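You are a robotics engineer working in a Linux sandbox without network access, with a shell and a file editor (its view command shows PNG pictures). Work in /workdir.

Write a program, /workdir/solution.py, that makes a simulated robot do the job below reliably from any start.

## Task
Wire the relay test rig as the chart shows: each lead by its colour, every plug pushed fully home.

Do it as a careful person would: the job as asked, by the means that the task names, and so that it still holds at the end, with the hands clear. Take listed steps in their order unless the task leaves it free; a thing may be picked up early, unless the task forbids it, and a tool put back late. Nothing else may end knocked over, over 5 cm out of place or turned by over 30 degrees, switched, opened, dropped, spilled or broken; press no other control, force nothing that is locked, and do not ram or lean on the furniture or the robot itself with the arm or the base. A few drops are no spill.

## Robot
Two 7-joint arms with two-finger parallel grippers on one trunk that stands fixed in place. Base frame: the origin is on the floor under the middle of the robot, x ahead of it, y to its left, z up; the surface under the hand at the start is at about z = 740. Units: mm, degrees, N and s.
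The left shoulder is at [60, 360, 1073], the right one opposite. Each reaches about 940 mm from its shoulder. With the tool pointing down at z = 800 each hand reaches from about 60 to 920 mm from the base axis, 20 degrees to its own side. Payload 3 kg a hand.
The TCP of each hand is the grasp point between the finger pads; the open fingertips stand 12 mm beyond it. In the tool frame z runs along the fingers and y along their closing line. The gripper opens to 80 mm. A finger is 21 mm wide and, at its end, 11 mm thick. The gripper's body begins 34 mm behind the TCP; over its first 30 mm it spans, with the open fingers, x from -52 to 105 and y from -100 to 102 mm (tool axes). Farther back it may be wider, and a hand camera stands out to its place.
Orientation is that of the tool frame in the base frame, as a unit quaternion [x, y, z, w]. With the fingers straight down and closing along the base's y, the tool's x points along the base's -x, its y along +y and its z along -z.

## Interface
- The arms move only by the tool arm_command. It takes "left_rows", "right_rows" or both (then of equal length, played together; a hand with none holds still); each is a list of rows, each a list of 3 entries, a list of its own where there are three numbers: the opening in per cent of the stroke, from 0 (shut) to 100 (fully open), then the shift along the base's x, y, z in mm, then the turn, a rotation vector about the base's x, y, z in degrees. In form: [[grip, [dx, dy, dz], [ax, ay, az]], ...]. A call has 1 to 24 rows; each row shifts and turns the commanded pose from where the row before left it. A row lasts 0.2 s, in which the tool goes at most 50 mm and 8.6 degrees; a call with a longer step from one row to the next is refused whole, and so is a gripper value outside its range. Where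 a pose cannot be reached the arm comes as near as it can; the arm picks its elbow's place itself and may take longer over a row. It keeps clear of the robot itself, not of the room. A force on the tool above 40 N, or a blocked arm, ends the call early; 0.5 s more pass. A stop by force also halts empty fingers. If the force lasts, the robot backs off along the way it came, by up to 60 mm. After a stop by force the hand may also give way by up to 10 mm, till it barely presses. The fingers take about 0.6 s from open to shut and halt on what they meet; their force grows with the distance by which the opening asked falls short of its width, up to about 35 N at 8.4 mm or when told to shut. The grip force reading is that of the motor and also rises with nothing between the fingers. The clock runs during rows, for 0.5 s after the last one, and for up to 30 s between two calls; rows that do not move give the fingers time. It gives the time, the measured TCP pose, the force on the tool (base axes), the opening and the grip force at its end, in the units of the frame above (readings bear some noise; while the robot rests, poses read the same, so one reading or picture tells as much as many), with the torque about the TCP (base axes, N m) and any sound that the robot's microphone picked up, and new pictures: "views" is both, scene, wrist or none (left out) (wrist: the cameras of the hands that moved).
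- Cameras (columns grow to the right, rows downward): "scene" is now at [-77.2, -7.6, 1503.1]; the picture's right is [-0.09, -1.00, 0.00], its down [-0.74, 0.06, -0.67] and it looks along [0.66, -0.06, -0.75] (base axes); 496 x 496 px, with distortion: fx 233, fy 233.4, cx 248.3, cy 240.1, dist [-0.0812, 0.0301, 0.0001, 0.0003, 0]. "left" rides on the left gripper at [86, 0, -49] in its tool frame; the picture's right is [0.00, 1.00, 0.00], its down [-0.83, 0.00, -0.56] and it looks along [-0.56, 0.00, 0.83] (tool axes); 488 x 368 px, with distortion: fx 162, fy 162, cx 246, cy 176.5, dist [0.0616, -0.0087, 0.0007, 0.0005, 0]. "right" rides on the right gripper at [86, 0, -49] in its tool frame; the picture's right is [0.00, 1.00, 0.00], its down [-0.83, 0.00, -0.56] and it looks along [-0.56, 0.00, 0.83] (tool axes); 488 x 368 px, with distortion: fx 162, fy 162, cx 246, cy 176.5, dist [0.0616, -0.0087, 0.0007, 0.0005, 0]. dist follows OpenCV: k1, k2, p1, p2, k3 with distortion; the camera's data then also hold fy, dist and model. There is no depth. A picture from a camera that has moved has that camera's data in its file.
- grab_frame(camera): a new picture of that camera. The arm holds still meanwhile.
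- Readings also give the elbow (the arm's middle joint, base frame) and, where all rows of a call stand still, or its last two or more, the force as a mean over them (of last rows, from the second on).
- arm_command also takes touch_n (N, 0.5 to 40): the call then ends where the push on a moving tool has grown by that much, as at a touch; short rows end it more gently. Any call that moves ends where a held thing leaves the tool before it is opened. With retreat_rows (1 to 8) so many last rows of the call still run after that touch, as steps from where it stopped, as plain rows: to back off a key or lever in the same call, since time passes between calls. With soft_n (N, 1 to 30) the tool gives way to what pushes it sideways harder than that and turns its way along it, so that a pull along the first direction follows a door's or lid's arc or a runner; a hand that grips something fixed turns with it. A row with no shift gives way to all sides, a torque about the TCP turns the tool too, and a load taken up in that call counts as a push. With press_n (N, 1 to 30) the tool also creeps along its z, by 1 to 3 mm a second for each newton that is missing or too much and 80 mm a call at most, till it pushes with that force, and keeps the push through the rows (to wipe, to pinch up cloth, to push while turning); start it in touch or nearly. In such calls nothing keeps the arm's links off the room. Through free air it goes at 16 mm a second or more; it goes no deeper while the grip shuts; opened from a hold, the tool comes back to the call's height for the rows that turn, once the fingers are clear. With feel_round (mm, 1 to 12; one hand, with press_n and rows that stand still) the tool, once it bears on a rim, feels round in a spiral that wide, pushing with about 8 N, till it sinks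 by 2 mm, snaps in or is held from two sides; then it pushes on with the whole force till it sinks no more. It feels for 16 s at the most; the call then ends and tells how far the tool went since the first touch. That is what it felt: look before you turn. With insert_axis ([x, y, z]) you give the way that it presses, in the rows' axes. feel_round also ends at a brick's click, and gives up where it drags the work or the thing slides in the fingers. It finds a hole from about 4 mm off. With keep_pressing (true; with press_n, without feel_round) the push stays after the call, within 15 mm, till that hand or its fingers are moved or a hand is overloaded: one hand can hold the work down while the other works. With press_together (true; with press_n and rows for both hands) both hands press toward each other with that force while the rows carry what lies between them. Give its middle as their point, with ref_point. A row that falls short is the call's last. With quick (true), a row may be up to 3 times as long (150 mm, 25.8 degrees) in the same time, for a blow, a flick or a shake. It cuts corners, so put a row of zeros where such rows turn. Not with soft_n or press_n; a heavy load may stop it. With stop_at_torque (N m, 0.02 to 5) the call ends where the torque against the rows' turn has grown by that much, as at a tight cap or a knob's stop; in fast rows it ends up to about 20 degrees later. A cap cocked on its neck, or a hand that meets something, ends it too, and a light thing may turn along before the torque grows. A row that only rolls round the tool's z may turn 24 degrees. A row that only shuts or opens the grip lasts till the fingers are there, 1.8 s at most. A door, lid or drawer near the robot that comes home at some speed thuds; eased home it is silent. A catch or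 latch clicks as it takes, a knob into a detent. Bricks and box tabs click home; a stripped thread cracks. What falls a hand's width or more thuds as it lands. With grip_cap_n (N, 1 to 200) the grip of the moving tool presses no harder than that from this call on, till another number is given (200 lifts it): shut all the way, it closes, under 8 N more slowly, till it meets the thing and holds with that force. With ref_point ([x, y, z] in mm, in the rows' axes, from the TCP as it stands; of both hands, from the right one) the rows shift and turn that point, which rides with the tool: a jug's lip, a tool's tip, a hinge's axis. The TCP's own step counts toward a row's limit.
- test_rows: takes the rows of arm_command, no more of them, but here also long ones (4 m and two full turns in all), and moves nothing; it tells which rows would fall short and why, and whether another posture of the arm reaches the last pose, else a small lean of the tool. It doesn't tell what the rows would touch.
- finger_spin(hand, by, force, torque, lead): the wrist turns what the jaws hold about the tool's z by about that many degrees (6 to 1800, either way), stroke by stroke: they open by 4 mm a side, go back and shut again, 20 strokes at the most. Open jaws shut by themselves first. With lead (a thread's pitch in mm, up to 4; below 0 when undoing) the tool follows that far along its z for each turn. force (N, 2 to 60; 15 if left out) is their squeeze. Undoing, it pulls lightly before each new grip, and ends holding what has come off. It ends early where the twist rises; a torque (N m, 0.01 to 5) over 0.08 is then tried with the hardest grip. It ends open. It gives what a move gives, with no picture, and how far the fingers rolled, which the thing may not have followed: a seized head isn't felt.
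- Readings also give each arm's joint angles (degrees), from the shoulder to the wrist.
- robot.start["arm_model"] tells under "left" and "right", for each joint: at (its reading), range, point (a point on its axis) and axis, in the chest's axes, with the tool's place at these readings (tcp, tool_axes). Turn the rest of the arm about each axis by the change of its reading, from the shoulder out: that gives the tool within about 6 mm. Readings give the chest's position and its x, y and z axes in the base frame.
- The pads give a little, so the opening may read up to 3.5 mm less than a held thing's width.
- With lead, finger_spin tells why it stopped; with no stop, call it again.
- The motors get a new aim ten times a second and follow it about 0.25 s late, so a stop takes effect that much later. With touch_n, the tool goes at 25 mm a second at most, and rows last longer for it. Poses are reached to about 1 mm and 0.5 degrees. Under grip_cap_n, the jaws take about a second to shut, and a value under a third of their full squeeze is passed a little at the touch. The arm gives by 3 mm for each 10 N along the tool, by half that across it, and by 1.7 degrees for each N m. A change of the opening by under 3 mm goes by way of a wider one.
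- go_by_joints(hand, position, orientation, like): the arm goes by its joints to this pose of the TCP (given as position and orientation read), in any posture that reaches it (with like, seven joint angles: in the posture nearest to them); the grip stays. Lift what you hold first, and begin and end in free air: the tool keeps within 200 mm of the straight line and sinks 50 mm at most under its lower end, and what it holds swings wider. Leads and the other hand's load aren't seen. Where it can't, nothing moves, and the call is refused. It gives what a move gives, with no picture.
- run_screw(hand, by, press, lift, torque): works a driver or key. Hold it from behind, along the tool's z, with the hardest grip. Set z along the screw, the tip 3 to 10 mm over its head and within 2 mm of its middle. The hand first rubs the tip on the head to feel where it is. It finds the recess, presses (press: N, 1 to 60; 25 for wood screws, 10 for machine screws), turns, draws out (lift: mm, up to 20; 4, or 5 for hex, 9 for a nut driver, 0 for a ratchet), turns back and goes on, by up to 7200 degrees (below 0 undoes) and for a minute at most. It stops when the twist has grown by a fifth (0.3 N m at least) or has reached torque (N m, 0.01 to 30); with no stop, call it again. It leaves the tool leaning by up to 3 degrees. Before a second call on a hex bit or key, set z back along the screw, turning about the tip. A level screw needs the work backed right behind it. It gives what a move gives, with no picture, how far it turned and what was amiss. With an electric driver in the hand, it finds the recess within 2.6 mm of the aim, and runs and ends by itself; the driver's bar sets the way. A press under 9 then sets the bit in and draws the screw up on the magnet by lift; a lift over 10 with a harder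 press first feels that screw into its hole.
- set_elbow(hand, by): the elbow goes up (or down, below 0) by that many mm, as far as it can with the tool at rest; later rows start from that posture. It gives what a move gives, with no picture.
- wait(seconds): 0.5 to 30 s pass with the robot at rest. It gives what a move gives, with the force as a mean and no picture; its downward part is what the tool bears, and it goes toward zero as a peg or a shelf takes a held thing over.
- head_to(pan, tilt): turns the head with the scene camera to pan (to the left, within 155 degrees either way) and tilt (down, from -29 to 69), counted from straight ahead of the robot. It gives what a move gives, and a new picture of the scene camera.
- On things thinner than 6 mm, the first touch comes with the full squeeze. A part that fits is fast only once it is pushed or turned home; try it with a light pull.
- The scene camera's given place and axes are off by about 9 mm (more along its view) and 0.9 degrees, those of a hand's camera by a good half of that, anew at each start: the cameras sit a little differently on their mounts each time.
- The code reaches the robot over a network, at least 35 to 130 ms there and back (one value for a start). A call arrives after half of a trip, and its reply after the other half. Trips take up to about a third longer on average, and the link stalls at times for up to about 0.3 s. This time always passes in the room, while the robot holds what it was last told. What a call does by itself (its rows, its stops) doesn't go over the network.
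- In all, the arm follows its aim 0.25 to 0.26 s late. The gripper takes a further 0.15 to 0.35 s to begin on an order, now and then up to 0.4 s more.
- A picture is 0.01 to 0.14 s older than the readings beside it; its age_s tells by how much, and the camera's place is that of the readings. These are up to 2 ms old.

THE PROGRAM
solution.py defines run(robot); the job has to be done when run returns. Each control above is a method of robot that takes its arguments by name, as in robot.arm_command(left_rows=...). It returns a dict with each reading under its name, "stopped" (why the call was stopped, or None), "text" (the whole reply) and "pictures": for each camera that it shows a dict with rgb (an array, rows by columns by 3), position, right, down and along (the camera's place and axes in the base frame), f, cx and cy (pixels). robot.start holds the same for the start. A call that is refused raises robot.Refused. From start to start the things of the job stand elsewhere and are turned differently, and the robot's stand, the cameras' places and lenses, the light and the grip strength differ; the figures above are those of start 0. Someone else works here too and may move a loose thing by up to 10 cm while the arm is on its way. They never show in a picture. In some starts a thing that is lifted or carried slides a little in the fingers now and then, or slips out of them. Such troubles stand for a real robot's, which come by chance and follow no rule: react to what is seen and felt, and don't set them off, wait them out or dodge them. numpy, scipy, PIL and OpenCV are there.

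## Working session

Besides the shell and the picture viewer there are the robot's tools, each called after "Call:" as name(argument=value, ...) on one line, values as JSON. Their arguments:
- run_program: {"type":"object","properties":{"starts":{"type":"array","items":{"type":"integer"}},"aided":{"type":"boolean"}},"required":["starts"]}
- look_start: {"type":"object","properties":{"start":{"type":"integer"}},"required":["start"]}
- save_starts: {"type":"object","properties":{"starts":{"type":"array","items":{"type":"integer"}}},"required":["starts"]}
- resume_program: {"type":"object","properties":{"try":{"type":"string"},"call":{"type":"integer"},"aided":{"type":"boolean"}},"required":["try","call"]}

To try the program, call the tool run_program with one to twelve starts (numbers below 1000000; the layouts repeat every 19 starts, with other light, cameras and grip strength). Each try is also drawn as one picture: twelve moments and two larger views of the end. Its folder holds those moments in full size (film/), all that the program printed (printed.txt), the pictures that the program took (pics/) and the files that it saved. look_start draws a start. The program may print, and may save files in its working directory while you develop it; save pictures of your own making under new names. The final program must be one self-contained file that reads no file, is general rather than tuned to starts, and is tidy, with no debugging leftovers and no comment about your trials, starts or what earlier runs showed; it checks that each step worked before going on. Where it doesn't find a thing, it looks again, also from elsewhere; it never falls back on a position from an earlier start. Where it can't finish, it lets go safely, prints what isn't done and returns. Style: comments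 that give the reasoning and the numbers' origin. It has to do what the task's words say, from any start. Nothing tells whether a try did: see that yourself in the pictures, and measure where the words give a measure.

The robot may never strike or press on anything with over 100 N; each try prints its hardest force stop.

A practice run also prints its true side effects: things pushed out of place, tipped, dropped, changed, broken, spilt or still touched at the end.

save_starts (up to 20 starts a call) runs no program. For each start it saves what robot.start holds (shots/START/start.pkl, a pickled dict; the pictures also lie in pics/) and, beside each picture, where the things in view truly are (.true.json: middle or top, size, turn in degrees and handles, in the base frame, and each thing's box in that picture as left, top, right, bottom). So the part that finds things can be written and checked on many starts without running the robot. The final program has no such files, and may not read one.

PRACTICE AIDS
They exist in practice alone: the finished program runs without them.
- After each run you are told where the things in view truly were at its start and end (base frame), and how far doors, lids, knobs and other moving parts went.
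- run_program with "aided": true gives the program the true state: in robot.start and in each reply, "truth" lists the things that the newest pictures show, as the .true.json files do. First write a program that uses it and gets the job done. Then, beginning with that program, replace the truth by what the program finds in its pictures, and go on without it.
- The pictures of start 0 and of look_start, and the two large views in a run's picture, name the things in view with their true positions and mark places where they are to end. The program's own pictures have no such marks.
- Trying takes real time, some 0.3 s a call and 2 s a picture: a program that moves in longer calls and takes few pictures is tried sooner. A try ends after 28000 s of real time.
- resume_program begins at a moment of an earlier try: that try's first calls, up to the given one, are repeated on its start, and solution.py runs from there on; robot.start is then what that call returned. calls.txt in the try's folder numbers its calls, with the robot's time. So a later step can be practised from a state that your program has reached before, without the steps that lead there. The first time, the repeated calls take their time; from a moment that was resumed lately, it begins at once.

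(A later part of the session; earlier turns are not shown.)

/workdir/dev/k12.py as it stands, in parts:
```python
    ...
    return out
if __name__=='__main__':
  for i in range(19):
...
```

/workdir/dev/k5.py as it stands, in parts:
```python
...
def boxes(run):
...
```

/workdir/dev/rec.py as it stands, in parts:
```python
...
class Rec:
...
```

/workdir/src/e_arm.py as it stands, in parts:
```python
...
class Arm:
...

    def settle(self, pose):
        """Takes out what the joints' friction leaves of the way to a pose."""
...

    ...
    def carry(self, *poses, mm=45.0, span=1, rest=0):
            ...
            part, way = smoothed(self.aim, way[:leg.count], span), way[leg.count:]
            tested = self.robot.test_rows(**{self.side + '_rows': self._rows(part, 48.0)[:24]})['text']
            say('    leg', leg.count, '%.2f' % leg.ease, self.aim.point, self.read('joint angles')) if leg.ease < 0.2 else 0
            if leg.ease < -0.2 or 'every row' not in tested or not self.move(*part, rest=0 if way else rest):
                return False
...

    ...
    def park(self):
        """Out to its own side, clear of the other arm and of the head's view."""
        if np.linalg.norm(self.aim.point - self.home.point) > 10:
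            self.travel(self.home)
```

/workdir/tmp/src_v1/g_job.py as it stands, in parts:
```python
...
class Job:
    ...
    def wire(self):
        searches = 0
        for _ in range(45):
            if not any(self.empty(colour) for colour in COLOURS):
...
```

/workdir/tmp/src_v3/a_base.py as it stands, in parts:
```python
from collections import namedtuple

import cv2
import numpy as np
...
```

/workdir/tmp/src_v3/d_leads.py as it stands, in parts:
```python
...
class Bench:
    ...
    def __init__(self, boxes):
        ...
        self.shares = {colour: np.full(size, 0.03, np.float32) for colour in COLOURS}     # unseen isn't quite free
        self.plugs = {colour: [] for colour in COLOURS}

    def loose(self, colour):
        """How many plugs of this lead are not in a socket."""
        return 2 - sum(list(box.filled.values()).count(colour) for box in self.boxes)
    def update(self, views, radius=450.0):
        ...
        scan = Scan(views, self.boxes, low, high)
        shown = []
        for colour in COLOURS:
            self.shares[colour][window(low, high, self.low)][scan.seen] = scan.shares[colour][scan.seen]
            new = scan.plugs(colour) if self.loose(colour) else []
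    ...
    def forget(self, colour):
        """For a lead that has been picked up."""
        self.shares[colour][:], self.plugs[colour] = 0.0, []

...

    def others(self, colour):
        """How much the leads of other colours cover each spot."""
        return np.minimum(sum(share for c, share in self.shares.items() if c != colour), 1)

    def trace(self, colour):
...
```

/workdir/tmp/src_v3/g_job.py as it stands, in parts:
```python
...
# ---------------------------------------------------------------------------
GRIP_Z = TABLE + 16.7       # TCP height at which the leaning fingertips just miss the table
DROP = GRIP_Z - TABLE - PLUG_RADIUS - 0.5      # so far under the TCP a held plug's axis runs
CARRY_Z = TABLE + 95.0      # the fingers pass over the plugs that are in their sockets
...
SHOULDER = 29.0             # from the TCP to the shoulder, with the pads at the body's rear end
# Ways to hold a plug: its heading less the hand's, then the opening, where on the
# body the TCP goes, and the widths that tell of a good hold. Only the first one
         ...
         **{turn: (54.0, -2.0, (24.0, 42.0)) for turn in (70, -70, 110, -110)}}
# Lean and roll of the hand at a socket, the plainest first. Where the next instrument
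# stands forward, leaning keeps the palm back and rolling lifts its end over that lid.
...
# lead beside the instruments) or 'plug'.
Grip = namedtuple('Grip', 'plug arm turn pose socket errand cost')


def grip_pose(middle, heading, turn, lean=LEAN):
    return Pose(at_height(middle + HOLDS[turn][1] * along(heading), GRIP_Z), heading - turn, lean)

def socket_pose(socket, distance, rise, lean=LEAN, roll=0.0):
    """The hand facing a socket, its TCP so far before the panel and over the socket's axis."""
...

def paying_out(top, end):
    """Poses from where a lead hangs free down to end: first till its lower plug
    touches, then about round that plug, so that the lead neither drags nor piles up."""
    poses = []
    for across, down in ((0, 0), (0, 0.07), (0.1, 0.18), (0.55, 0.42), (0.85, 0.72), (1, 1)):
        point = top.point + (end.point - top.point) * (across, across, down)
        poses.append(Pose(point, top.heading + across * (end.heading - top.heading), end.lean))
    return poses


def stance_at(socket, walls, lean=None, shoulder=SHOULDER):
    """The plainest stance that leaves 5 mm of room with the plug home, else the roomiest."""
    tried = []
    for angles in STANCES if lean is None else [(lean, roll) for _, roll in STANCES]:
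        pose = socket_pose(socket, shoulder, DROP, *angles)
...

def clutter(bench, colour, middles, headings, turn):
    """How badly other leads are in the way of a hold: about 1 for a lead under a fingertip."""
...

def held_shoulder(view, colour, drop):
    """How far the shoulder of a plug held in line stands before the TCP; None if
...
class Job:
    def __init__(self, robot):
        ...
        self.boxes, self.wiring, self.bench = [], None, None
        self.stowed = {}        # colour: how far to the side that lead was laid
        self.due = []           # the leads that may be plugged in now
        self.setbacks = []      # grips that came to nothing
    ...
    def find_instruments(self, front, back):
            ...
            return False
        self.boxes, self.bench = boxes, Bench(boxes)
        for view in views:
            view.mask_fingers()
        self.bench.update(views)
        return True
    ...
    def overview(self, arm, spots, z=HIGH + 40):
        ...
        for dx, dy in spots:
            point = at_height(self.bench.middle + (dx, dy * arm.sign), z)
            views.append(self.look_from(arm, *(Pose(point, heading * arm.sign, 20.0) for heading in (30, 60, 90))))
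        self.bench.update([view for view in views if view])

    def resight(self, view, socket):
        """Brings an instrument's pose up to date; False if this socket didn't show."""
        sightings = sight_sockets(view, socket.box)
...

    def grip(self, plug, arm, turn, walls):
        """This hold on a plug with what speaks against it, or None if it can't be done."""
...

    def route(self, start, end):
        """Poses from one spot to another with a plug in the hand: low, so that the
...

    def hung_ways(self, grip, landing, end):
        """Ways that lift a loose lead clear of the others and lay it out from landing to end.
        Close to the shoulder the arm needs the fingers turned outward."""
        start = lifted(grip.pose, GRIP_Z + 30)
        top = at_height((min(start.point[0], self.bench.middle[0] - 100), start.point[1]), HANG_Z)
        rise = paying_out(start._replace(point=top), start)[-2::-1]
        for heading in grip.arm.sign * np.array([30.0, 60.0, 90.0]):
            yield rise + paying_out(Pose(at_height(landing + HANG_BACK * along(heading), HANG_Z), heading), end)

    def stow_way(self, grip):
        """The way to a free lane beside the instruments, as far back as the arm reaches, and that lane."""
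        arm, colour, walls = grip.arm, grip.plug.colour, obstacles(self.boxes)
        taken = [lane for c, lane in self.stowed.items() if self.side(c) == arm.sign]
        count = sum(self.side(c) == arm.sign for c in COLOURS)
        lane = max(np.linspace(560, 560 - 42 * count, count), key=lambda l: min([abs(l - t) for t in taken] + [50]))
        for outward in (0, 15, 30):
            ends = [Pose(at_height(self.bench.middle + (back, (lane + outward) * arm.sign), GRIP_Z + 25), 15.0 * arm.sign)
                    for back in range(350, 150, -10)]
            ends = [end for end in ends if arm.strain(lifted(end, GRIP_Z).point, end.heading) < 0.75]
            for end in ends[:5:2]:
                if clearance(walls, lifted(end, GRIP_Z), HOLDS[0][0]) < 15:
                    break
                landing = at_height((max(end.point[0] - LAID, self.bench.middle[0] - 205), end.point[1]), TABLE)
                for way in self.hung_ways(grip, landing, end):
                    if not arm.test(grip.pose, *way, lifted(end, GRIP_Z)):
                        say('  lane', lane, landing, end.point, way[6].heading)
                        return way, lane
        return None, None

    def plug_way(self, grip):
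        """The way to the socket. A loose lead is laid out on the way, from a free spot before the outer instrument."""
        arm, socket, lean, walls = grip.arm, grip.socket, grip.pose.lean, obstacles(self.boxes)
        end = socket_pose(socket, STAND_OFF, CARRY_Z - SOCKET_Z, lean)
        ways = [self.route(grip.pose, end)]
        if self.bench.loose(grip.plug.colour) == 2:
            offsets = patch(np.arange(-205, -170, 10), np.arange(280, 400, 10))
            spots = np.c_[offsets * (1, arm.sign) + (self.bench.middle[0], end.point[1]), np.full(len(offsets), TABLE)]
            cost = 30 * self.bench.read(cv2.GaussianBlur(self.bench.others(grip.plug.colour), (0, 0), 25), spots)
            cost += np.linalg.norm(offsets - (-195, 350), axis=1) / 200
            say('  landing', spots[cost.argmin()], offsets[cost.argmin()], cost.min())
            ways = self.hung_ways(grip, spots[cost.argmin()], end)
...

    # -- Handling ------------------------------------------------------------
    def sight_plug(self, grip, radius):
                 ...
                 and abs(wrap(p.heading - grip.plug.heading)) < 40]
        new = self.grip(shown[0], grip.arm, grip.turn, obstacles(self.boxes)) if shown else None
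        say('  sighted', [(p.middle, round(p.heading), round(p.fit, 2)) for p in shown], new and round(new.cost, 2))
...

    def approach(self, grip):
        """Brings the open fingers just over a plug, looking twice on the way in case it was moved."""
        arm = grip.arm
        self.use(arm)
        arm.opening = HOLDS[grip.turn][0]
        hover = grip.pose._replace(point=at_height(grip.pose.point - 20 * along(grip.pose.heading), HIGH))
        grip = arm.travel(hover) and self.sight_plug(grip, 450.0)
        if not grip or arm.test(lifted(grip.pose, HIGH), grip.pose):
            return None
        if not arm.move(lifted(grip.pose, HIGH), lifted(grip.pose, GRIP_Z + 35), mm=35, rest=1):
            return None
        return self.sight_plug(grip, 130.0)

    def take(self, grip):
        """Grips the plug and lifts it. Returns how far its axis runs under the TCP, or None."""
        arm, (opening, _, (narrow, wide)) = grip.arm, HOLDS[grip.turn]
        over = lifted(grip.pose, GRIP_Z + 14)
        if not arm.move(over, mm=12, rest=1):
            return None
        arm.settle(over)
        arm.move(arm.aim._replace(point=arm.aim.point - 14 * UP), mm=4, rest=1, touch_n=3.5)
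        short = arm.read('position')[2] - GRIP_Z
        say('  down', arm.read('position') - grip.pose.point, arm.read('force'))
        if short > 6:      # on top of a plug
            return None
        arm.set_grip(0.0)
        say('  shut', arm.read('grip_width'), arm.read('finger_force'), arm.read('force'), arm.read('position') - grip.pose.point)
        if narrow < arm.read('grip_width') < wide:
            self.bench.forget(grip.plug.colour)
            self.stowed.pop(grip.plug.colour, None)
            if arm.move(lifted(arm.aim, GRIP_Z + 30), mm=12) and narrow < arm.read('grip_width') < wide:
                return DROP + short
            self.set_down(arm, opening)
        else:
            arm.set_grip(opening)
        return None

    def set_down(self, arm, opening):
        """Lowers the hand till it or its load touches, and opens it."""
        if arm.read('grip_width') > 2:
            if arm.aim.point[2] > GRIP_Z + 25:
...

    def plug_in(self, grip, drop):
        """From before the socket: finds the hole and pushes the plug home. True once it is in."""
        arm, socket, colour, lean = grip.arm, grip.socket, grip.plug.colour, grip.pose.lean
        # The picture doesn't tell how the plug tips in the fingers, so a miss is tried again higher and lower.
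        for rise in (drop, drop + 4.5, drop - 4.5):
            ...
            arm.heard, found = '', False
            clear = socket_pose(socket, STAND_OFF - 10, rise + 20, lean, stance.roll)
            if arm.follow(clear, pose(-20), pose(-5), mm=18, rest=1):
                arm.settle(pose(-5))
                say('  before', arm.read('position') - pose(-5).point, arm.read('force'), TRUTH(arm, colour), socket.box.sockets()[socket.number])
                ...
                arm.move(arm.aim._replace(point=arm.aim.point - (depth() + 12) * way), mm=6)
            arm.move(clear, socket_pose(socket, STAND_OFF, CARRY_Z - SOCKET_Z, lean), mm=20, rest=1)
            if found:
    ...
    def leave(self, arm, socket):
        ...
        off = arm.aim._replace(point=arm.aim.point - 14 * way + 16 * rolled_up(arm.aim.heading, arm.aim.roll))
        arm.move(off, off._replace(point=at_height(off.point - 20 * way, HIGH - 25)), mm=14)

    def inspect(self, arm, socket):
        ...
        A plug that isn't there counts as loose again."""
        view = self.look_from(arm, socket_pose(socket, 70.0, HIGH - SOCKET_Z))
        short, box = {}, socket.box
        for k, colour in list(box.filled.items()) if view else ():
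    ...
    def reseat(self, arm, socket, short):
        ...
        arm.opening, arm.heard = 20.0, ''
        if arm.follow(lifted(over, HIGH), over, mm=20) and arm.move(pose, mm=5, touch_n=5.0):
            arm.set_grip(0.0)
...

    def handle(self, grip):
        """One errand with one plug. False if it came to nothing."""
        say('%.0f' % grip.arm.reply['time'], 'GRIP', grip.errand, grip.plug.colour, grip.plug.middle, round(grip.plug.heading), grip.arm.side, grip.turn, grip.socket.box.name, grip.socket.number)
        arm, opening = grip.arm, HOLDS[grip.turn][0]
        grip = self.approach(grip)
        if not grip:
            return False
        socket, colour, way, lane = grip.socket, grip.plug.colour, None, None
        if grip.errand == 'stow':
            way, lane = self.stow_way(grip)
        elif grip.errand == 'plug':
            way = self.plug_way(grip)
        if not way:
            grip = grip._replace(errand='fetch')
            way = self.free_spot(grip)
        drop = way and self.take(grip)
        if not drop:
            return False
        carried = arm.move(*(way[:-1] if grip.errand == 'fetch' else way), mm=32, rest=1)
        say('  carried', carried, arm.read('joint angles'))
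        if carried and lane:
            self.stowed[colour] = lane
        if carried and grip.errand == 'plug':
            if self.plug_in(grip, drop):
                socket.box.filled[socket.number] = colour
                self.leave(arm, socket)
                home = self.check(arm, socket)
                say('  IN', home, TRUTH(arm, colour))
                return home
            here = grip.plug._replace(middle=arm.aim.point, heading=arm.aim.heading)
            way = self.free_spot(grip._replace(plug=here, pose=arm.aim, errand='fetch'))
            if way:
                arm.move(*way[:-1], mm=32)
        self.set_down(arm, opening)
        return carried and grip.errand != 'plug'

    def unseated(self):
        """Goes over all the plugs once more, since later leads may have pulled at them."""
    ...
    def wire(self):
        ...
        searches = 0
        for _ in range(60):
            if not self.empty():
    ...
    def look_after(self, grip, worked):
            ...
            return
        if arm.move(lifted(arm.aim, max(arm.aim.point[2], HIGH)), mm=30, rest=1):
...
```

```bash
cd /workdir && python3 - <<'E'
s=open('/workdir/src/e_arm.py').read()
s=s.replace('''    def settle(self, pose):''','''    def follow(self, *poses, rest=0):
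        """Moves only if the robot finds the way in reach and clear of itself."""
        rows = self._rows(poses, 48.0)[:24]
        return 'every row' in self.robot.test_rows(**{self.side + '_rows': rows})['text'] and self.move(*poses, rest=rest)

    def settle(self, pose):''')
s=s.replace('''            tested = self.robot.test_rows(**{self.side + '_rows': self._rows(part, 48.0)[:24]})['text']
''','').replace("if leg.ease < -0.2 or 'every row' not in tested or not self.move(*part, rest=0 if way else rest):","if leg.ease < -0.2 or not self.follow(*part, rest=0 if way else rest):")
s=s.replace('''        if np.linalg.norm(self.aim.point - self.home.point) > 10:
            self.travel(self.home)''','''        if self.reply is self.robot.start:      # the first change of posture is a wide one, so not before the chart
            self.follow(self.home._replace(heading=100.0 * self.sign))
        if np.linalg.norm(self.aim.point - self.home.point) + abs(self.aim.heading - self.home.heading) > 10:
            self.travel(self.home)''')
open('/workdir/src/e_arm.py','w').write(s)

s=open('/workdir/src/d_leads.py').read()
s=s.replace('''        self.plugs = {colour: [] for colour in COLOURS}

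    def loose''','''        self.plugs = {colour: [] for colour in COLOURS}
        self.sums = {}

    def loose''')
s=s.replace('''        shown = []
        for colour in COLOURS:
            self.shares''','''        shown, self.sums = [], {}
        for colour in COLOURS:
            self.shares''')
s=s.replace("self.shares[colour][:], self.plugs[colour] = 0.0, []","self.shares[colour][:], self.plugs[colour], self.sums = 0.0, [], {}")
s=s.replace('''    def others(self, colour):
        """How much the leads of other colours cover each spot."""
        return np.minimum(sum(share for c, share in self.shares.items() if c != colour), 1)
''','''    def others(self, colour, width=1):
        """How much the leads of other colours cover each spot; with a width of 7, only their plugs."""
        if (colour, width) not in self.sums:
            kernel = cv2.getStructuringElement(cv2.MORPH_ELLIPSE, (width, width))
            self.sums[colour, width] = np.minimum(sum(cv2.morphologyEx(share, cv2.MORPH_OPEN, kernel)
                                                      for c, share in self.shares.items() if c != colour), 1)
        return self.sums[colour, width]
''')
open('/workdir/src/d_leads.py','w').write(s)

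s=open('/workdir/src/g_job.py').read()
def sub(a,b,new):
    global s
    i=s.index(a); j=s.index(b,i); s=s[:i]+new+s[j:]
s=s.replace("GRIP_Z = TABLE + 16.7       # TCP height at which the leaning fingertips just miss the table\n","")
sub('# Ways to hold a plug:','# Lean and roll of the hand','''# A way to hold a plug: its heading less the hand's, the hand's lean and opening, where
# along the body and how high the TCP goes, and the widths that tell of a good hold.
Hold = namedtuple('Hold', 'turn lean opening offset z widths')
HOLDS = [
    # In line and leaning, the only hold that can plug in.
    *(Hold(0, lean, 22.0, BODY / 2 - SHOULDER, GRIP_Z, (11.3, 15.0)) for lean in (LEAN, 50.0)),
    Hold(180, LEAN, 22.0, 0.0, GRIP_Z, (10.5, 18.0)),
    # Upright, the fingertips pass over the 4 mm leads and still reach under the body's widest edge at 6 mm.
    *(Hold(turn, 0.0, 22.0, -3.0, TABLE + 15.7, (10.5, 15.0)) for turn in (0, 180)),
    # The palm is 200 mm wide, so a plug that lies along a panel is taken from
    # corner to corner, pin and lead passing beside the fingertips.
    *(Hold(turn, lean, 54.0, -2.0, GRIP_Z, (24.0, 42.0)) for turn in (70, -70, 110, -110) for lean in (LEAN, 50.0))]
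''')
s=s.replace("Grip = namedtuple('Grip', 'plug arm turn pose socket errand cost')","Grip = namedtuple('Grip', 'plug arm hold pose socket errand cost')")
sub('def grip_pose(','def socket_pose','''def grip_pose(middle, heading, hold):
    return Pose(at_height(middle + hold.offset * along(heading), hold.z), heading - hold.turn, hold.lean)


''')
sub('def paying_out(','def stance_at','''def paying_out(top, end):
    """Poses from where a lead hangs free down to end: first till its lower plug
    touches, then about round that plug, so that the lead neither drags nor piles up."""
    return [Pose(top.point + (end.point - top.point) * (across, across, down),
                 *(a + across * (b - a) for a, b in zip(top[1:], end[1:])))
            for across, down in ((0, 0), (0, 0), (0, 0), (0, 0.07), (0.1, 0.18), (0.55, 0.42), (0.85, 0.72), (1, 1))]


def before_socket(socket, lean, roll, rise=DROP):
    """The hand with the pin still 30 mm from the panel and clear over the plugs beside it."""
    return socket_pose(socket, SHOULDER + PIN + 30, rise + 20, lean, roll)


''')
sub('def clutter(','def held_shoulder','''def clutter(bench, colour, middles, headings, hold):
    """How badly other leads are in the way of a hold: about 2 for a lead that a fingertip would catch."""
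    leads, plugs = bench.others(colour), bench.others(colour, 7)
    headings = np.asarray(headings, float)
    tcp = middles + hold.offset * along(headings)
    finger = patch(np.linspace(-9, 9, 7), np.linspace(7, hold.opening / 2 + 13, 8))
    fingers = placed(np.r_[finger, finger * (1, -1)], tcp, headings - hold.turn)
    cost = (17 if hold.lean else 2) * bench.read(leads, fingers).mean(-1) + 15 * bench.read(plugs, fingers).mean(-1)
    if hold.lean > LEAN:      # the plug on the palm's back then comes down to 6 mm
        cost += 3 * bench.read(plugs, placed(patch((-75, -65, -55), np.arange(-18, 19, 6)), tcp, headings - hold.turn)).max(-1)
    return cost + 8 * bench.read(leads, placed(patch(np.linspace(-24, 30, 19), (-4, 0, 4)), middles, headings)).mean(-1)


''')
s=s.replace('''        self.stowed = {}        # colour: how far to the side that lead was laid
''','''        self.stowed = {}        # colour: its lane beside the instruments, 0 being the outermost
        self.fetched = dict.fromkeys(COLOURS, 0)      # how often in a row a plug of that lead was only shifted
''')
s=s.replace('''        self.boxes, self.bench = boxes, Bench(boxes)
''','''        self.boxes, self.bench = boxes, Bench(boxes)
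        for arm in self.arms:      # the chart's foot begins 245 mm behind the panels
            arm.chain.boxes, arm.fence = boxes, self.bench.middle[0] + 40
''')
s=s.replace('''            point = at_height(self.bench.middle + (dx, dy * arm.sign), z)
            views.append(self.look_from(arm, *(Pose(point, heading * arm.sign, 20.0) for heading in (30, 60, 90))))
''','''            point = at_height(self.bench.middle + (dx, dy * arm.sign), z)
            point[0] = max(point[0], 420 - abs(point[1] - 360 * arm.sign) ** 2 / 700)      # not too near the shoulder
            poses = [Pose(point, heading * arm.sign, 20.0) for heading in (30, 60, 90, 120, 150)]
            ease = np.minimum(arm.chain.best(poses), 0.6)
            views.append(self.look_from(arm, *(poses[n] for n in np.argsort(-ease, kind='stable')[:2])))
''')
sub('    def grip(self, plug','    def route(self','''    def grips(self, plug, arm, hold, walls):
        """What can be done with this hold on a plug, each errand with what speaks against it."""
        pose = grip_pose(plug.middle, plug.heading, hold)
        pose = pose._replace(heading=wrap(pose.heading - 50 * arm.sign) + 50 * arm.sign)
        cost = float(arm.chain.strain(pose.point, pose.heading, hold.lean))
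        room = clearance(walls, pose, hold.opening) if cost < np.inf else 0
        if room < 3:
            return []
        colour, own = plug.colour, arm.sign == self.side(plug.colour)
        cost += float(clutter(self.bench, colour, plug.middle, plug.heading, hold)) + max(10 - room, 0) / 10
        cost += 0.1 * (arm is not self.active) + 0.5 * (not own) + 0.3 * (hold.turn % 180 != 0) + 0.15 * (hold.lean != LEAN)
        for old in self.setbacks:
            if old.plug.colour == colour and np.linalg.norm(old.plug.middle - plug.middle) < 20:
                cost += 1.5 if (old.arm, old.hold.turn, old.hold.lean > 0) == (arm, hold.turn, hold.lean > 0) else 0.3
        # The end nearer the middle goes first; the other plug then lies outside the finished leads.
        socket = min(self.empty(colour), key=lambda s: s.box is not self.boxes[0])
        costs = {'fetch': cost + 1.2 + self.fetched[colour]}
        if own and hold.turn == 0 and colour not in self.due:
            costs['stow'] = cost
        elif own and hold.turn == 0 and hold.lean >= stance_at(socket, walls).lean:
            costs['plug'] = cost
        return [Grip(plug, arm, hold, pose, socket, errand, cost) for errand, cost in costs.items()]

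    def choose(self):
        """The next grip. The leads lie across each other, and a finished one would cover
        the rest. So they are first lifted off, the uppermost first, and stowed at the
        sides; then they are wired one by one, and one that is begun is finished."""
        walls, covered, front = obstacles(self.boxes), self.bench.covered(), self.in_front()
        waiting = [c for c in COLOURS if len(front) < 2 and self.bench.loose(c) == 2 and self.must_wait(c)]
        self.due = [c for c in COLOURS if c not in front or (front == [c] and c not in waiting)]
        ranked = []
        for colour, plugs in self.bench.plugs.items():
            rank = 0 if self.bench.loose(colour) < 2 else 10 + 4 * covered[colour]
            if colour in self.stowed:
                rank += 10 + 6 * (colour in waiting) - 0.6 * self.stowed[colour]
            ranked += [(rank + grip.cost + 2 * (plug.fit < 0.92), grip) for plug in plugs for arm in self.arms
                       for hold in HOLDS for grip in self.grips(plug, arm, hold, walls)]
        ranked.sort(key=lambda pair: pair[0])
        say('  ranked', [(g.plug.colour[:3], round(g.plug.middle[1]), g.arm.side[0], g.hold.turn, round(g.hold.lean), g.errand[0], round(g.cost, 1), round(float(r), 1)) for r, g in ranked[:7]], 'wait', waiting)
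        return next((grip for _, grip in ranked if self.way(grip)), None)

    def way(self, grip, q=None):
        """The poses of an errand after the grip: the first that the arm goes with ease, else the easiest, else None."""
        ways = {'fetch': self.fetch_ways, 'stow': self.stow_ways, 'plug': self.plug_ways}[grip.errand](grip)
        best, tried = None, [0.0]
        for way, then in islice(ways, 9):
            tried.append(grip.arm.chain.plan([lifted(grip.pose, GRIP_Z + 35), grip.pose, *way, *then], q)[0])
            if tried[-1] > max(tried[:-1]):
                best = way
            if max(tried) > 0.45 - 0.04 * len(tried):
                break
        say('  way', grip.errand, grip.plug.colour, np.array(tried[1:]) * 10, best and best[-1][:3])
        return best

''')
sub('    def hung_ways(','    # -- Handling','''    def hung_ways(self, grip, landing, end):
        """Ways that lift a loose lead clear of the others and lay it out from landing to end.
        Close to the shoulder the arm needs the fingers turned outward."""
        start, sign = lifted(grip.pose, GRIP_Z + 30), grip.arm.sign
        # What the lead drags along stays well inside the bench's front edge.
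        top = Pose(np.array([self.bench.middle[0] - 110, start.point[1], HANG_Z]), max(sign * start.heading, 40) * sign, start.lean)
        for heading in sign * np.array([50.0, 90.0]):
            over = Pose(at_height(landing + HANG_BACK * along(heading), HANG_Z), heading, start.lean)
            yield paying_out(top, start)[-2::-1] + paying_out(over, end)

    def free_lane(self, colour):
        return min(set(range(len(COLOURS))) - {lane for c, lane in self.stowed.items() if self.side(c) == self.side(colour)})

    def stow_ways(self, grip):
        """Ways to a free lane beside the instruments, as far back as the arm reaches. The hand puts
        its plug down where it wants, the other lands less surely, so that keeps farther from the edge."""
        sign, middle, walls = grip.arm.sign, self.bench.middle, obstacles(self.boxes)
        lane = self.free_lane(grip.plug.colour)
        z = GRIP_Z + (14 if grip.hold.lean < LEAN else 0)      # taken upright, the plug ends with its tail down
        ends = [Pose(at_height(middle + (back, sign * (560 - 40 * lane)), z), sign * heading)
                for back in range(350, 60, -10) for heading in (20, -15, 40)]
        ends = [end for end, ease in zip(ends, grip.arm.chain.best(ends)) if ease > 0.4]
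        for end in list(islice((end for end in ends if clearance(walls, end, 22.0) > 12), 10))[::3]:
            landing = np.array([max(end.point[0] - LAID, middle[0] - 205), middle[1] + sign * (520 - 45 * lane), TABLE])
            for way in self.hung_ways(grip, landing, lifted(end, z + 25)):
                yield way + [end], []

    def landing(self, grip):
        """Where a lead's second plug is to lie: outside the finished leads, within the lead's
        length of the first socket, and far enough from the outer instrument for the palm."""
        sign, front = grip.arm.sign, self.bench.middle[0] - 205
        last = min(socket.box.pose[0] for socket in self.wiring[grip.plug.colour]) - 170
        offsets = patch(np.arange(0, max(last - front, 1), 10), np.arange(280, 400, 10))
        spots = offsets * (1, sign) + (front, grip.socket.box.sockets()[grip.socket.number][1])
        cost = 30 * self.bench.read(cv2.GaussianBlur(self.bench.others(grip.plug.colour), (0, 0), 25), spots)
        cost += np.linalg.norm(offsets - (15, 350), axis=1) / 200 + np.minimum(grip.arm.chain.strain(spots, 70.0 * sign), 2) / 2
        return at_height(spots[cost.argmin()], TABLE)

    def plug_ways(self, grip):
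        """Ways to where the hand sees the socket, and on into it. A loose lead is laid out on the way."""
        socket, lean, walls = grip.socket, grip.pose.lean, obstacles(self.boxes)
        roll = stance_at(socket, walls, lean).roll
        then = [before_socket(socket, lean, roll), socket_pose(socket, SHOULDER - 4, DROP, lean, roll)]
        facing = socket_pose(socket, STAND_OFF, CARRY_Z - SOCKET_Z, lean)
        landing = self.landing(grip) if self.bench.loose(grip.plug.colour) == 2 else None
        for outward in (0, 15, 30):
            end = facing._replace(heading=facing.heading + outward * grip.arm.sign)
            if not outward or clearance(walls, end, 20.0) > 10:
                for way in [self.route(grip.pose, end)] if landing is None else self.hung_ways(grip, landing, end):
                    yield way, then

    def fetch_ways(self, grip):
        """Ways to free spots from which the plug can be taken in line, even once the other sockets are full."""
        plug, bench = grip.plug, self.bench
        walls = obstacles(self.boxes, [socket for socket in self.empty() if socket != grip.socket])
        x, y, heading = (a.ravel() for a in np.meshgrid(np.arange(-210, -50, 11.0), np.arange(-500, 501, 12.5),
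                                                        np.arange(-135, 136, 15.0)))
        spots = np.c_[x + bench.middle[0], y + bench.middle[1], np.full(len(x), GRIP_Z)]
        moved, turned = np.linalg.norm(spots - plug.middle, axis=1), wrap(heading - plug.heading)
        cost = (turned / 65) ** 2 + moved / 250      # the stiff lead swings a plug back that is turned much
        cost[moved + np.abs(turned) < 45] = np.inf
        cost += grip.arm.chain.strain(spots, grip.pose.heading + turned, grip.hold.lean)
        for swing in (0, -turned / 3):
            cost += self.arms[self.side(plug.colour) < 0].chain.strain(spots, heading + swing)
        for socket in self.wiring[plug.colour]:
            if socket.number in socket.box.filled:
                cost[np.linalg.norm(spots - socket_pose(socket, BODY + BOOT, 0.0).point, axis=1) > CABLE - 30] = np.inf
        for old in self.setbacks:
            cost += 0.5 * (np.linalg.norm(spots - old.plug.middle, axis=1) < 30)
        keep = np.argsort(cost)[:min(4000, np.isfinite(cost).sum())]
        for hold, weight in ((HOLDS[0], 2.0), (grip.hold, 0.7)):
            cost[keep] += weight * clutter(bench, plug.colour, spots[keep], heading[keep], hold)
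        offered = []
        for n in keep[np.argsort(cost[keep])]:
            pose = grip_pose(spots[n], heading[n], grip.hold)
            if (all(np.linalg.norm(spots[n] - spots[m]) + abs(heading[n] - heading[m]) > 40 for m in offered)
                    and all(clearance(walls, grip_pose(spots[n], heading[n] + swing, HOLDS[0]), 22.0) > 12
                            for swing in (0, -turned[n] / 3))
                    and clearance(walls, pose, grip.hold.opening) > 8):
                offered.append(n)
                yield self.route(grip.pose, pose), []

''')
sub('        new = self.grip(shown[0]','        say(','''        new = next((g for plug in shown for g in self.grips(plug, grip.arm, grip.hold, obstacles(self.boxes))
                    if g.errand == grip.errand), None)
''')
sub('    def approach(','    def plug_in(','''    def approach(self, grip):
        """Brings the open fingers just over a plug, looking twice on the way in case it was moved."""
        arm = grip.arm
        self.use(arm)
        arm.opening = grip.hold.opening
        grip = arm.travel(lifted(grip.pose, HIGH)) and self.sight_plug(grip, 450.0)
        if not grip or not arm.carry(lifted(grip.pose, HIGH), lifted(grip.pose, GRIP_Z + 35), mm=35, rest=1):
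            return None
        return self.sight_plug(grip, 130.0)

    def take(self, grip):
        """Grips the plug and lifts it. Returns how far its axis runs under the TCP, or None."""
        arm, hold = grip.arm, grip.hold
        over = lifted(grip.pose, hold.z + 14)
        if not arm.ready(over, grip.pose) or not arm.move(over, mm=12, rest=1):
            return None
        arm.settle(over)
        if arm.move(arm.aim._replace(point=arm.aim.point - 14 * UP), mm=4, rest=1, touch_n=3.5) and not hold.lean:
            arm.settle(grip.pose)
        short = arm.read('position')[2] - hold.z
        say('  down', arm.read('position') - grip.pose.point, arm.read('force'))
        if short > 6:      # on top of a plug
            return None
        arm.set_grip(0.0)
        say('  shut', arm.read('grip_width'), arm.read('finger_force'), arm.read('force'), arm.read('position') - grip.pose.point)
        narrow, wide = hold.widths
        if narrow < arm.read('grip_width') < wide:
            self.bench.forget(grip.plug.colour)
            self.stowed.pop(grip.plug.colour, None)
            if arm.move(lifted(arm.aim, GRIP_Z + 30), mm=12) and narrow < arm.read('grip_width') < wide:
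                return DROP + short
            self.set_down(arm, hold.z, hold.opening)
        else:
            arm.set_grip(hold.opening)
        return None

    def set_down(self, arm, z, opening):
        """Lowers the hand to z or till it or its load touches, and opens it."""
        if arm.read('grip_width') > 2:
            if arm.aim.point[2] > z + 26:
                arm.carry(lifted(arm.aim, z + 25), mm=25)
            if arm.aim.point[2] < z + 30 and arm.ready(lifted(arm.aim, z)):
                arm.move(lifted(arm.aim, z + 0.5), mm=5, touch_n=3.5)
        arm.set_grip(opening)

''')
s=s.replace('''        # The picture doesn't tell how the plug tips''','''        lookout = arm.aim
        # The picture doesn't tell how the plug tips''')
s=s.replace('''            clear = socket_pose(socket, STAND_OFF - 10, rise + 20, lean, stance.roll)
            if arm.follow(clear, pose(-20), pose(-5), mm=18, rest=1):
''','''            clear = before_socket(socket, lean, stance.roll, rise)
            if arm.carry(clear, mm=18) and arm.ready(pose(-15), pose(PIN)) and arm.move(pose(-15), pose(-5), mm=15, rest=1):
''')
s=s.replace("            arm.move(clear, socket_pose(socket, STAND_OFF, CARRY_Z - SOCKET_Z, lean), mm=20, rest=1)","            arm.carry(clear, lookout, mm=20, rest=1)")
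s=s.replace('''        arm.move(off, off._replace(point=at_height(off.point - 20 * way, HIGH - 25)), mm=14)
''','''        arm.move(off, mm=14)
        arm.carry(off._replace(point=at_height(off.point - 20 * way, HIGH - 25)), mm=20)
''')
s=s.replace('''        view = self.look_from(arm, socket_pose(socket, 70.0, HIGH - SOCKET_Z))
''','''        pose = socket_pose(socket, 65.0, HIGH - SOCKET_Z)
        poses = [pose._replace(heading=pose.heading + outward * arm.sign) for outward in (0, 20, 40)]
        view = self.look_from(arm, *(poses[n] for n in np.argsort(-np.minimum(arm.chain.best(poses), 0.3), kind='stable')))
''')
s=s.replace("        if arm.follow(lifted(over, HIGH), over, mm=20) and arm.move(pose, mm=5, touch_n=5.0):","        if arm.carry(lifted(over, HIGH), over, mm=20) and arm.ready(pose) and arm.move(pose, mm=5, touch_n=5.0):")
sub('    def handle(','    def unseated','''    def handle(self, grip):
        """One errand with one plug. False if it came to nothing."""
        say('%.0f' % grip.arm.reply['time'], 'GRIP', grip.errand, grip.plug.colour, grip.plug.middle, round(grip.plug.heading), grip.arm.side, grip.hold.turn, round(grip.hold.lean), grip.socket.box.name, grip.socket.number)
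        grip = self.approach(grip)
        way = grip and self.way(grip, grip.arm.joints())
        if not way:
            return False
        arm, socket, colour, lane = grip.arm, grip.socket, grip.plug.colour, self.free_lane(grip.plug.colour)
        drop = self.take(grip)
        if not drop:
            return False
        self.fetched[colour] = self.fetched[colour] + 1 if grip.errand == 'fetch' else 0
        plugging, hung = grip.errand == 'plug', max(pose.point[2] for pose in way) > HIGH
        carried = arm.carry(*(way if plugging else way[:-1]), mm=32, span=6 if hung else 1, rest=1)
        say('  carried', carried, arm.read('joint angles'), arm.read('grip_width'))
        if carried and not plugging:
            if grip.errand == 'stow':
                self.stowed[colour] = lane
            self.set_down(arm, way[-1].point[2], grip.hold.opening)
            return True
        if carried and self.plug_in(grip, drop):
            socket.box.filled[socket.number] = colour
            self.leave(arm, socket)
            home = self.check(arm, socket)
            say('  IN', home, TRUTH(arm, colour))
            return home
        # Whatever went wrong, a plug that is still held is laid on a free spot.
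        if arm.read('grip_width') > 2:
            here = grip.plug._replace(middle=arm.aim.point, heading=arm.aim.heading + grip.hold.turn)
            way = self.way(grip._replace(plug=here, pose=arm.aim, errand='fetch'), arm.joints())
            arm.carry(*(way or [])[:-1], mm=32)
        self.set_down(arm, grip.hold.z, grip.hold.opening)
        return False

''')
s=s.replace("        if arm.move(lifted(arm.aim, max(arm.aim.point[2], HIGH)), mm=30, rest=1):","        if arm.carry(lifted(arm.aim, max(arm.aim.point[2], HIGH)), mm=30, rest=1):")
s=s.replace("for _ in range(60):","for _ in range(45):")
s=s.replace("            tried.append(grip.arm.chain.plan([lifted(grip.pose, GRIP_Z + 35), grip.pose, *way, *then], q)[0])","            start = grip.pose if q is None else grip.arm.aim\n            tried.append(grip.arm.chain.plan([start, grip.pose, *way, *then], q)[0])")
open('/workdir/src/g_job.py','w').write(s)
s=open('/workdir/src/a_base.py').read()
s=s.replace("from collections import namedtuple\n","from collections import namedtuple\nfrom itertools import islice\n")
open('/workdir/src/a_base.py','w').write(s)
E
cat > dev/t13.py <<'E'
from k12 import *
import time
class FakeRobot:
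    def __init__(s,st): s.start=st
LOG=[]
g['say']=lambda *a: LOG.append(a)
t=time.time(); job=Job(FakeRobot(st)); print('init',time.time()-t)
def setup(i):
    B=layout(i); job.boxes=B; job.bench=Bench(B); named={b.name:b for b in B}; job.stowed={}; job.setbacks=[]
    for c in COLOURS: job.bench.shares[c][:]=0
    for a in job.arms: a.chain.boxes=B; a.fence=job.bench.middle[0]+40
    job.wiring={c:[Socket(named[n],k) for n,k in e] for c,e in {'green': [('supply', 0), ('jig', 0)], 'black': [('supply', 1), ('jig', 2)], 'red': [('supply', 2), ('jig', 1)], 'yellow': [('jig', 4), ('meter', 2)], 'blue': [('jig', 5), ('meter', 1)]}.items()}
def attempt(p,errand,holds):
    arm=job.arms[job.side(p.colour)<0]; G=[x for h in holds for x in job.grips(p,arm,h,obstacles(job.boxes)) if x.errand==errand]
    if not G: return 'nogrip',None,None
    x=min(G,key=lambda x:x.cost); w=job.way(x); return ('%s'%LOG[-1][3]).replace('.','').replace('  ',' '),w,x
if __name__=='__main__':
  for i in map(int,sys.argv[1:]):
    setup(i); m=job.bench.middle; t=time.time(); far={}; out=[]
    job.due=[]
    for k,c in enumerate(('red','blue','green','yellow','black')):
        s=job.side(c); p=Plug(c,at_height(m+(-210+25*k,s*(150+40*k)),746),s*(75+k*8.),1.2)
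        txt,w,x=attempt(p,'stow',[HOLDS[0 if k%2 else 3]]); 
        if w: job.stowed[c]=job.free_lane(c); far[c]=Plug(c,at_height(w[-1].point+12*along(w[-1].heading),746),w[-1].heading,1.2)
        out.append(txt+('x%d h%d'%(w[-1].point[0]-m[0],w[-1].heading) if w else '!!'))
    print(i,m,'stow',*out); out=[]; job.due=COLOURS
    for c in ('black','yellow','green','blue','red'):
        if c not in far: continue
        txt,w,x=attempt(far[c],'plug',HOLDS[:2]); out.append(c[:3]+txt+('' if w else '!!'))
        if not x: continue
        L=job.landing(x); x.socket.box.filled[x.socket.number]=c
        for h in (55,90):
            txt,w,y=attempt(Plug(c,at_height(L,746),h*job.side(c)*1.,1.2),'plug',HOLDS[:2]); out.append(txt+('' if w else '!!'))
        so=job.empty(c)[0]; so.box.filled[so.number]=c
    print('    ',*out,'%.0fs'%(time.time()-t))
E
cd dev && python3 t13.py 16 8 9 17 0 2 13 14
```

```text
Traceback (most recent call last):
  File "/workdir/dev/t13.py", line 1, in <module>
    from k12 import *
  File "/workdir/dev/k12.py", line 1, in <module>
    from k11 import *
  File "/workdir/dev/k11.py", line 1, in <module>
    from k7 import *
  File "/workdir/dev/k7.py", line 1, in <module>
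    from k6 import *
  File "/workdir/dev/k6.py", line 5, in <module>
    ch=Chain(st,'left',[])
TypeError: Chain.__init__() takes 3 positional arguments but 4 were given
```

```bash
cd /workdir && ls && wc -l src/* && cat dev/build.sh && cat dev/k6.py && cat dev/k7.py && cat dev/t13.py
```

```text
__pycache__
dev
pics
runs
shots
solution.py
src
start0
tmp
  145 src/a_base.py
  162 src/b_rig.py
   38 src/c_chart.py
  231 src/d_leads.py
  140 src/e_0chain.py
  182 src/e_arm.py
   50 src/f_hand.py
  637 src/g_job.py
 1585 total
#!/bin/bash
cd /workdir
if [ "$1" = final ]; then cat src/*.py | grep -v '^ *say(' > solution.py; else cat src/*.py dev/rec.py $1 > solution.py; fi
python3 -m py_compile solution.py && wc -l solution.py
from ctx import *
import time
np.set_printoptions(precision=0,suppress=True,linewidth=200)
st=pickle.load(open('../shots/0/start.pkl','rb'))
ch=Chain(st,'left',[])
def D(q): return np.degrees(q).round().astype(int).tolist()
if __name__=='__main__':
    t=time.time(); e,q=ch.plan([Pose(np.array([600,200,800.]),0.)]); print(e,D(q),time.time()-t)
    for lean,z in ((44,757),(44,1230),(20,930)):
        print('lean',lean,'z',z)
        H=(-60,-30,0,30,60,90,120,150,180)
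        for x in (300,380,460,560,700,850,950):
            print(x,' | '.join(''.join(str(int(min(9,e*5))) if (e:=ch.plan([Pose(np.array([x,y,z*1.]),h,lean)])[0])>=0 else '.' for h in H) for y in (600,480,360,240,120,0,-120,-240)))
from k6 import *
P=pickle.load(open('../tmp/poses.pkl','rb')); 
def layout(i):
    p=P[i]; 
    if isinstance(p,dict): return [Instrument(n,p[n]) for n in ('jig','supply','meter')]
    return [Instrument(n,a) for n,a in zip(('jig','supply','meter'),p)]
N='lim j4lo j4hi j2 bulge elz ely'.split()
def why(ch,poses,q):
    best=(9,)
    for pose in [poses[0]]+steps(poses[0],poses[1:],50.,12.):
        q,e=ch.solve(q.reshape(1,7),pose,4)
        if e[0]<best[0]: t=np.array(ch.terms)[:,0]; best=(e[0],N[t.argmin()] if t.min()<e[0]+1e-6 else 'ik',pose.point,round(pose.heading),D(q[0]))
    return best
if __name__=='__main__':
  print(P[0])
  for i in range(19):
    B=layout(i); out=[]
    for side,ss in (('left',[(1,0),(1,1),(1,2),(0,0),(0,2)]),('right',[(0,4),(0,5),(2,1),(2,2)])):
        ch=Chain(st,side,B)
        for b,k in ss:
            s=Socket(B[b],k); stn=stance_at(s,obstacles(B))
            way=[socket_pose(s,STAND_OFF,CARRY_Z-SOCKET_Z,stn.lean),socket_pose(s,70,DROP,stn.lean,stn.roll),socket_pose(s,25,DROP,stn.lean,stn.roll),socket_pose(s,70,HIGH-SOCKET_Z,stn.lean,stn.roll)]
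            e,q=ch.plan(way); out.append('%.1f'%e+(str(why(ch,way,q)[1:]) if e<0.5 else ''))
    print(i,B[1].pose,*out)
from k12 import *
import time
class FakeRobot:
    def __init__(s,st): s.start=st
LOG=[]
g['say']=lambda *a: LOG.append(a)
t=time.time(); job=Job(FakeRobot(st)); print('init',time.time()-t)
def setup(i):
    B=layout(i); job.boxes=B; job.bench=Bench(B); named={b.name:b for b in B}; job.stowed={}; job.setbacks=[]
    for c in COLOURS: job.bench.shares[c][:]=0
    for a in job.arms: a.chain.boxes=B; a.fence=job.bench.middle[0]+40
    job.wiring={c:[Socket(named[n],k) for n,k in e] for c,e in {'green': [('supply', 0), ('jig', 0)], 'black': [('supply', 1), ('jig', 2)], 'red': [('supply', 2), ('jig', 1)], 'yellow': [('jig', 4), ('meter', 2)], 'blue': [('jig', 5), ('meter', 1)]}.items()}
def attempt(p,errand,holds):
    arm=job.arms[job.side(p.colour)<0]; G=[x for h in holds for x in job.grips(p,arm,h,obstacles(job.boxes)) if x.errand==errand]
    if not G: return 'nogrip',None,None
    x=min(G,key=lambda x:x.cost); w=job.way(x); return ('%s'%LOG[-1][3]).replace('.','').replace('  ',' '),w,x
if __name__=='__main__':
  for i in map(int,sys.argv[1:]):
    setup(i); m=job.bench.middle; t=time.time(); far={}; out=[]
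    job.due=[]
    for k,c in enumerate(('red','blue','green','yellow','black')):
        s=job.side(c); p=Plug(c,at_height(m+(-210+25*k,s*(150+40*k)),746),s*(75+k*8.),1.2)
        txt,w,x=attempt(p,'stow',[HOLDS[0 if k%2 else 3]]); 
        if w: job.stowed[c]=job.free_lane(c); far[c]=Plug(c,at_height(w[-1].point+12*along(w[-1].heading),746),w[-1].heading,1.2)
        out.append(txt+('x%d h%d'%(w[-1].point[0]-m[0],w[-1].heading) if w else '!!'))
    print(i,m,'stow',*out); out=[]; job.due=COLOURS
    for c in ('black','yellow','green','blue','red'):
        if c not in far: continue
        txt,w,x=attempt(far[c],'plug',HOLDS[:2]); out.append(c[:3]+txt+('' if w else '!!'))
        if not x: continue
        L=job.landing(x); x.socket.box.filled[x.socket.number]=c
        for h in (55,90):
            txt,w,y=attempt(Plug(c,at_height(L,746),h*job.side(c)*1.,1.2),'plug',HOLDS[:2]); out.append(txt+('' if w else '!!'))
        so=job.empty(c)[0]; so.box.filled[so.number]=c
    print('    ',*out,'%.0fs'%(time.time()-t))
```

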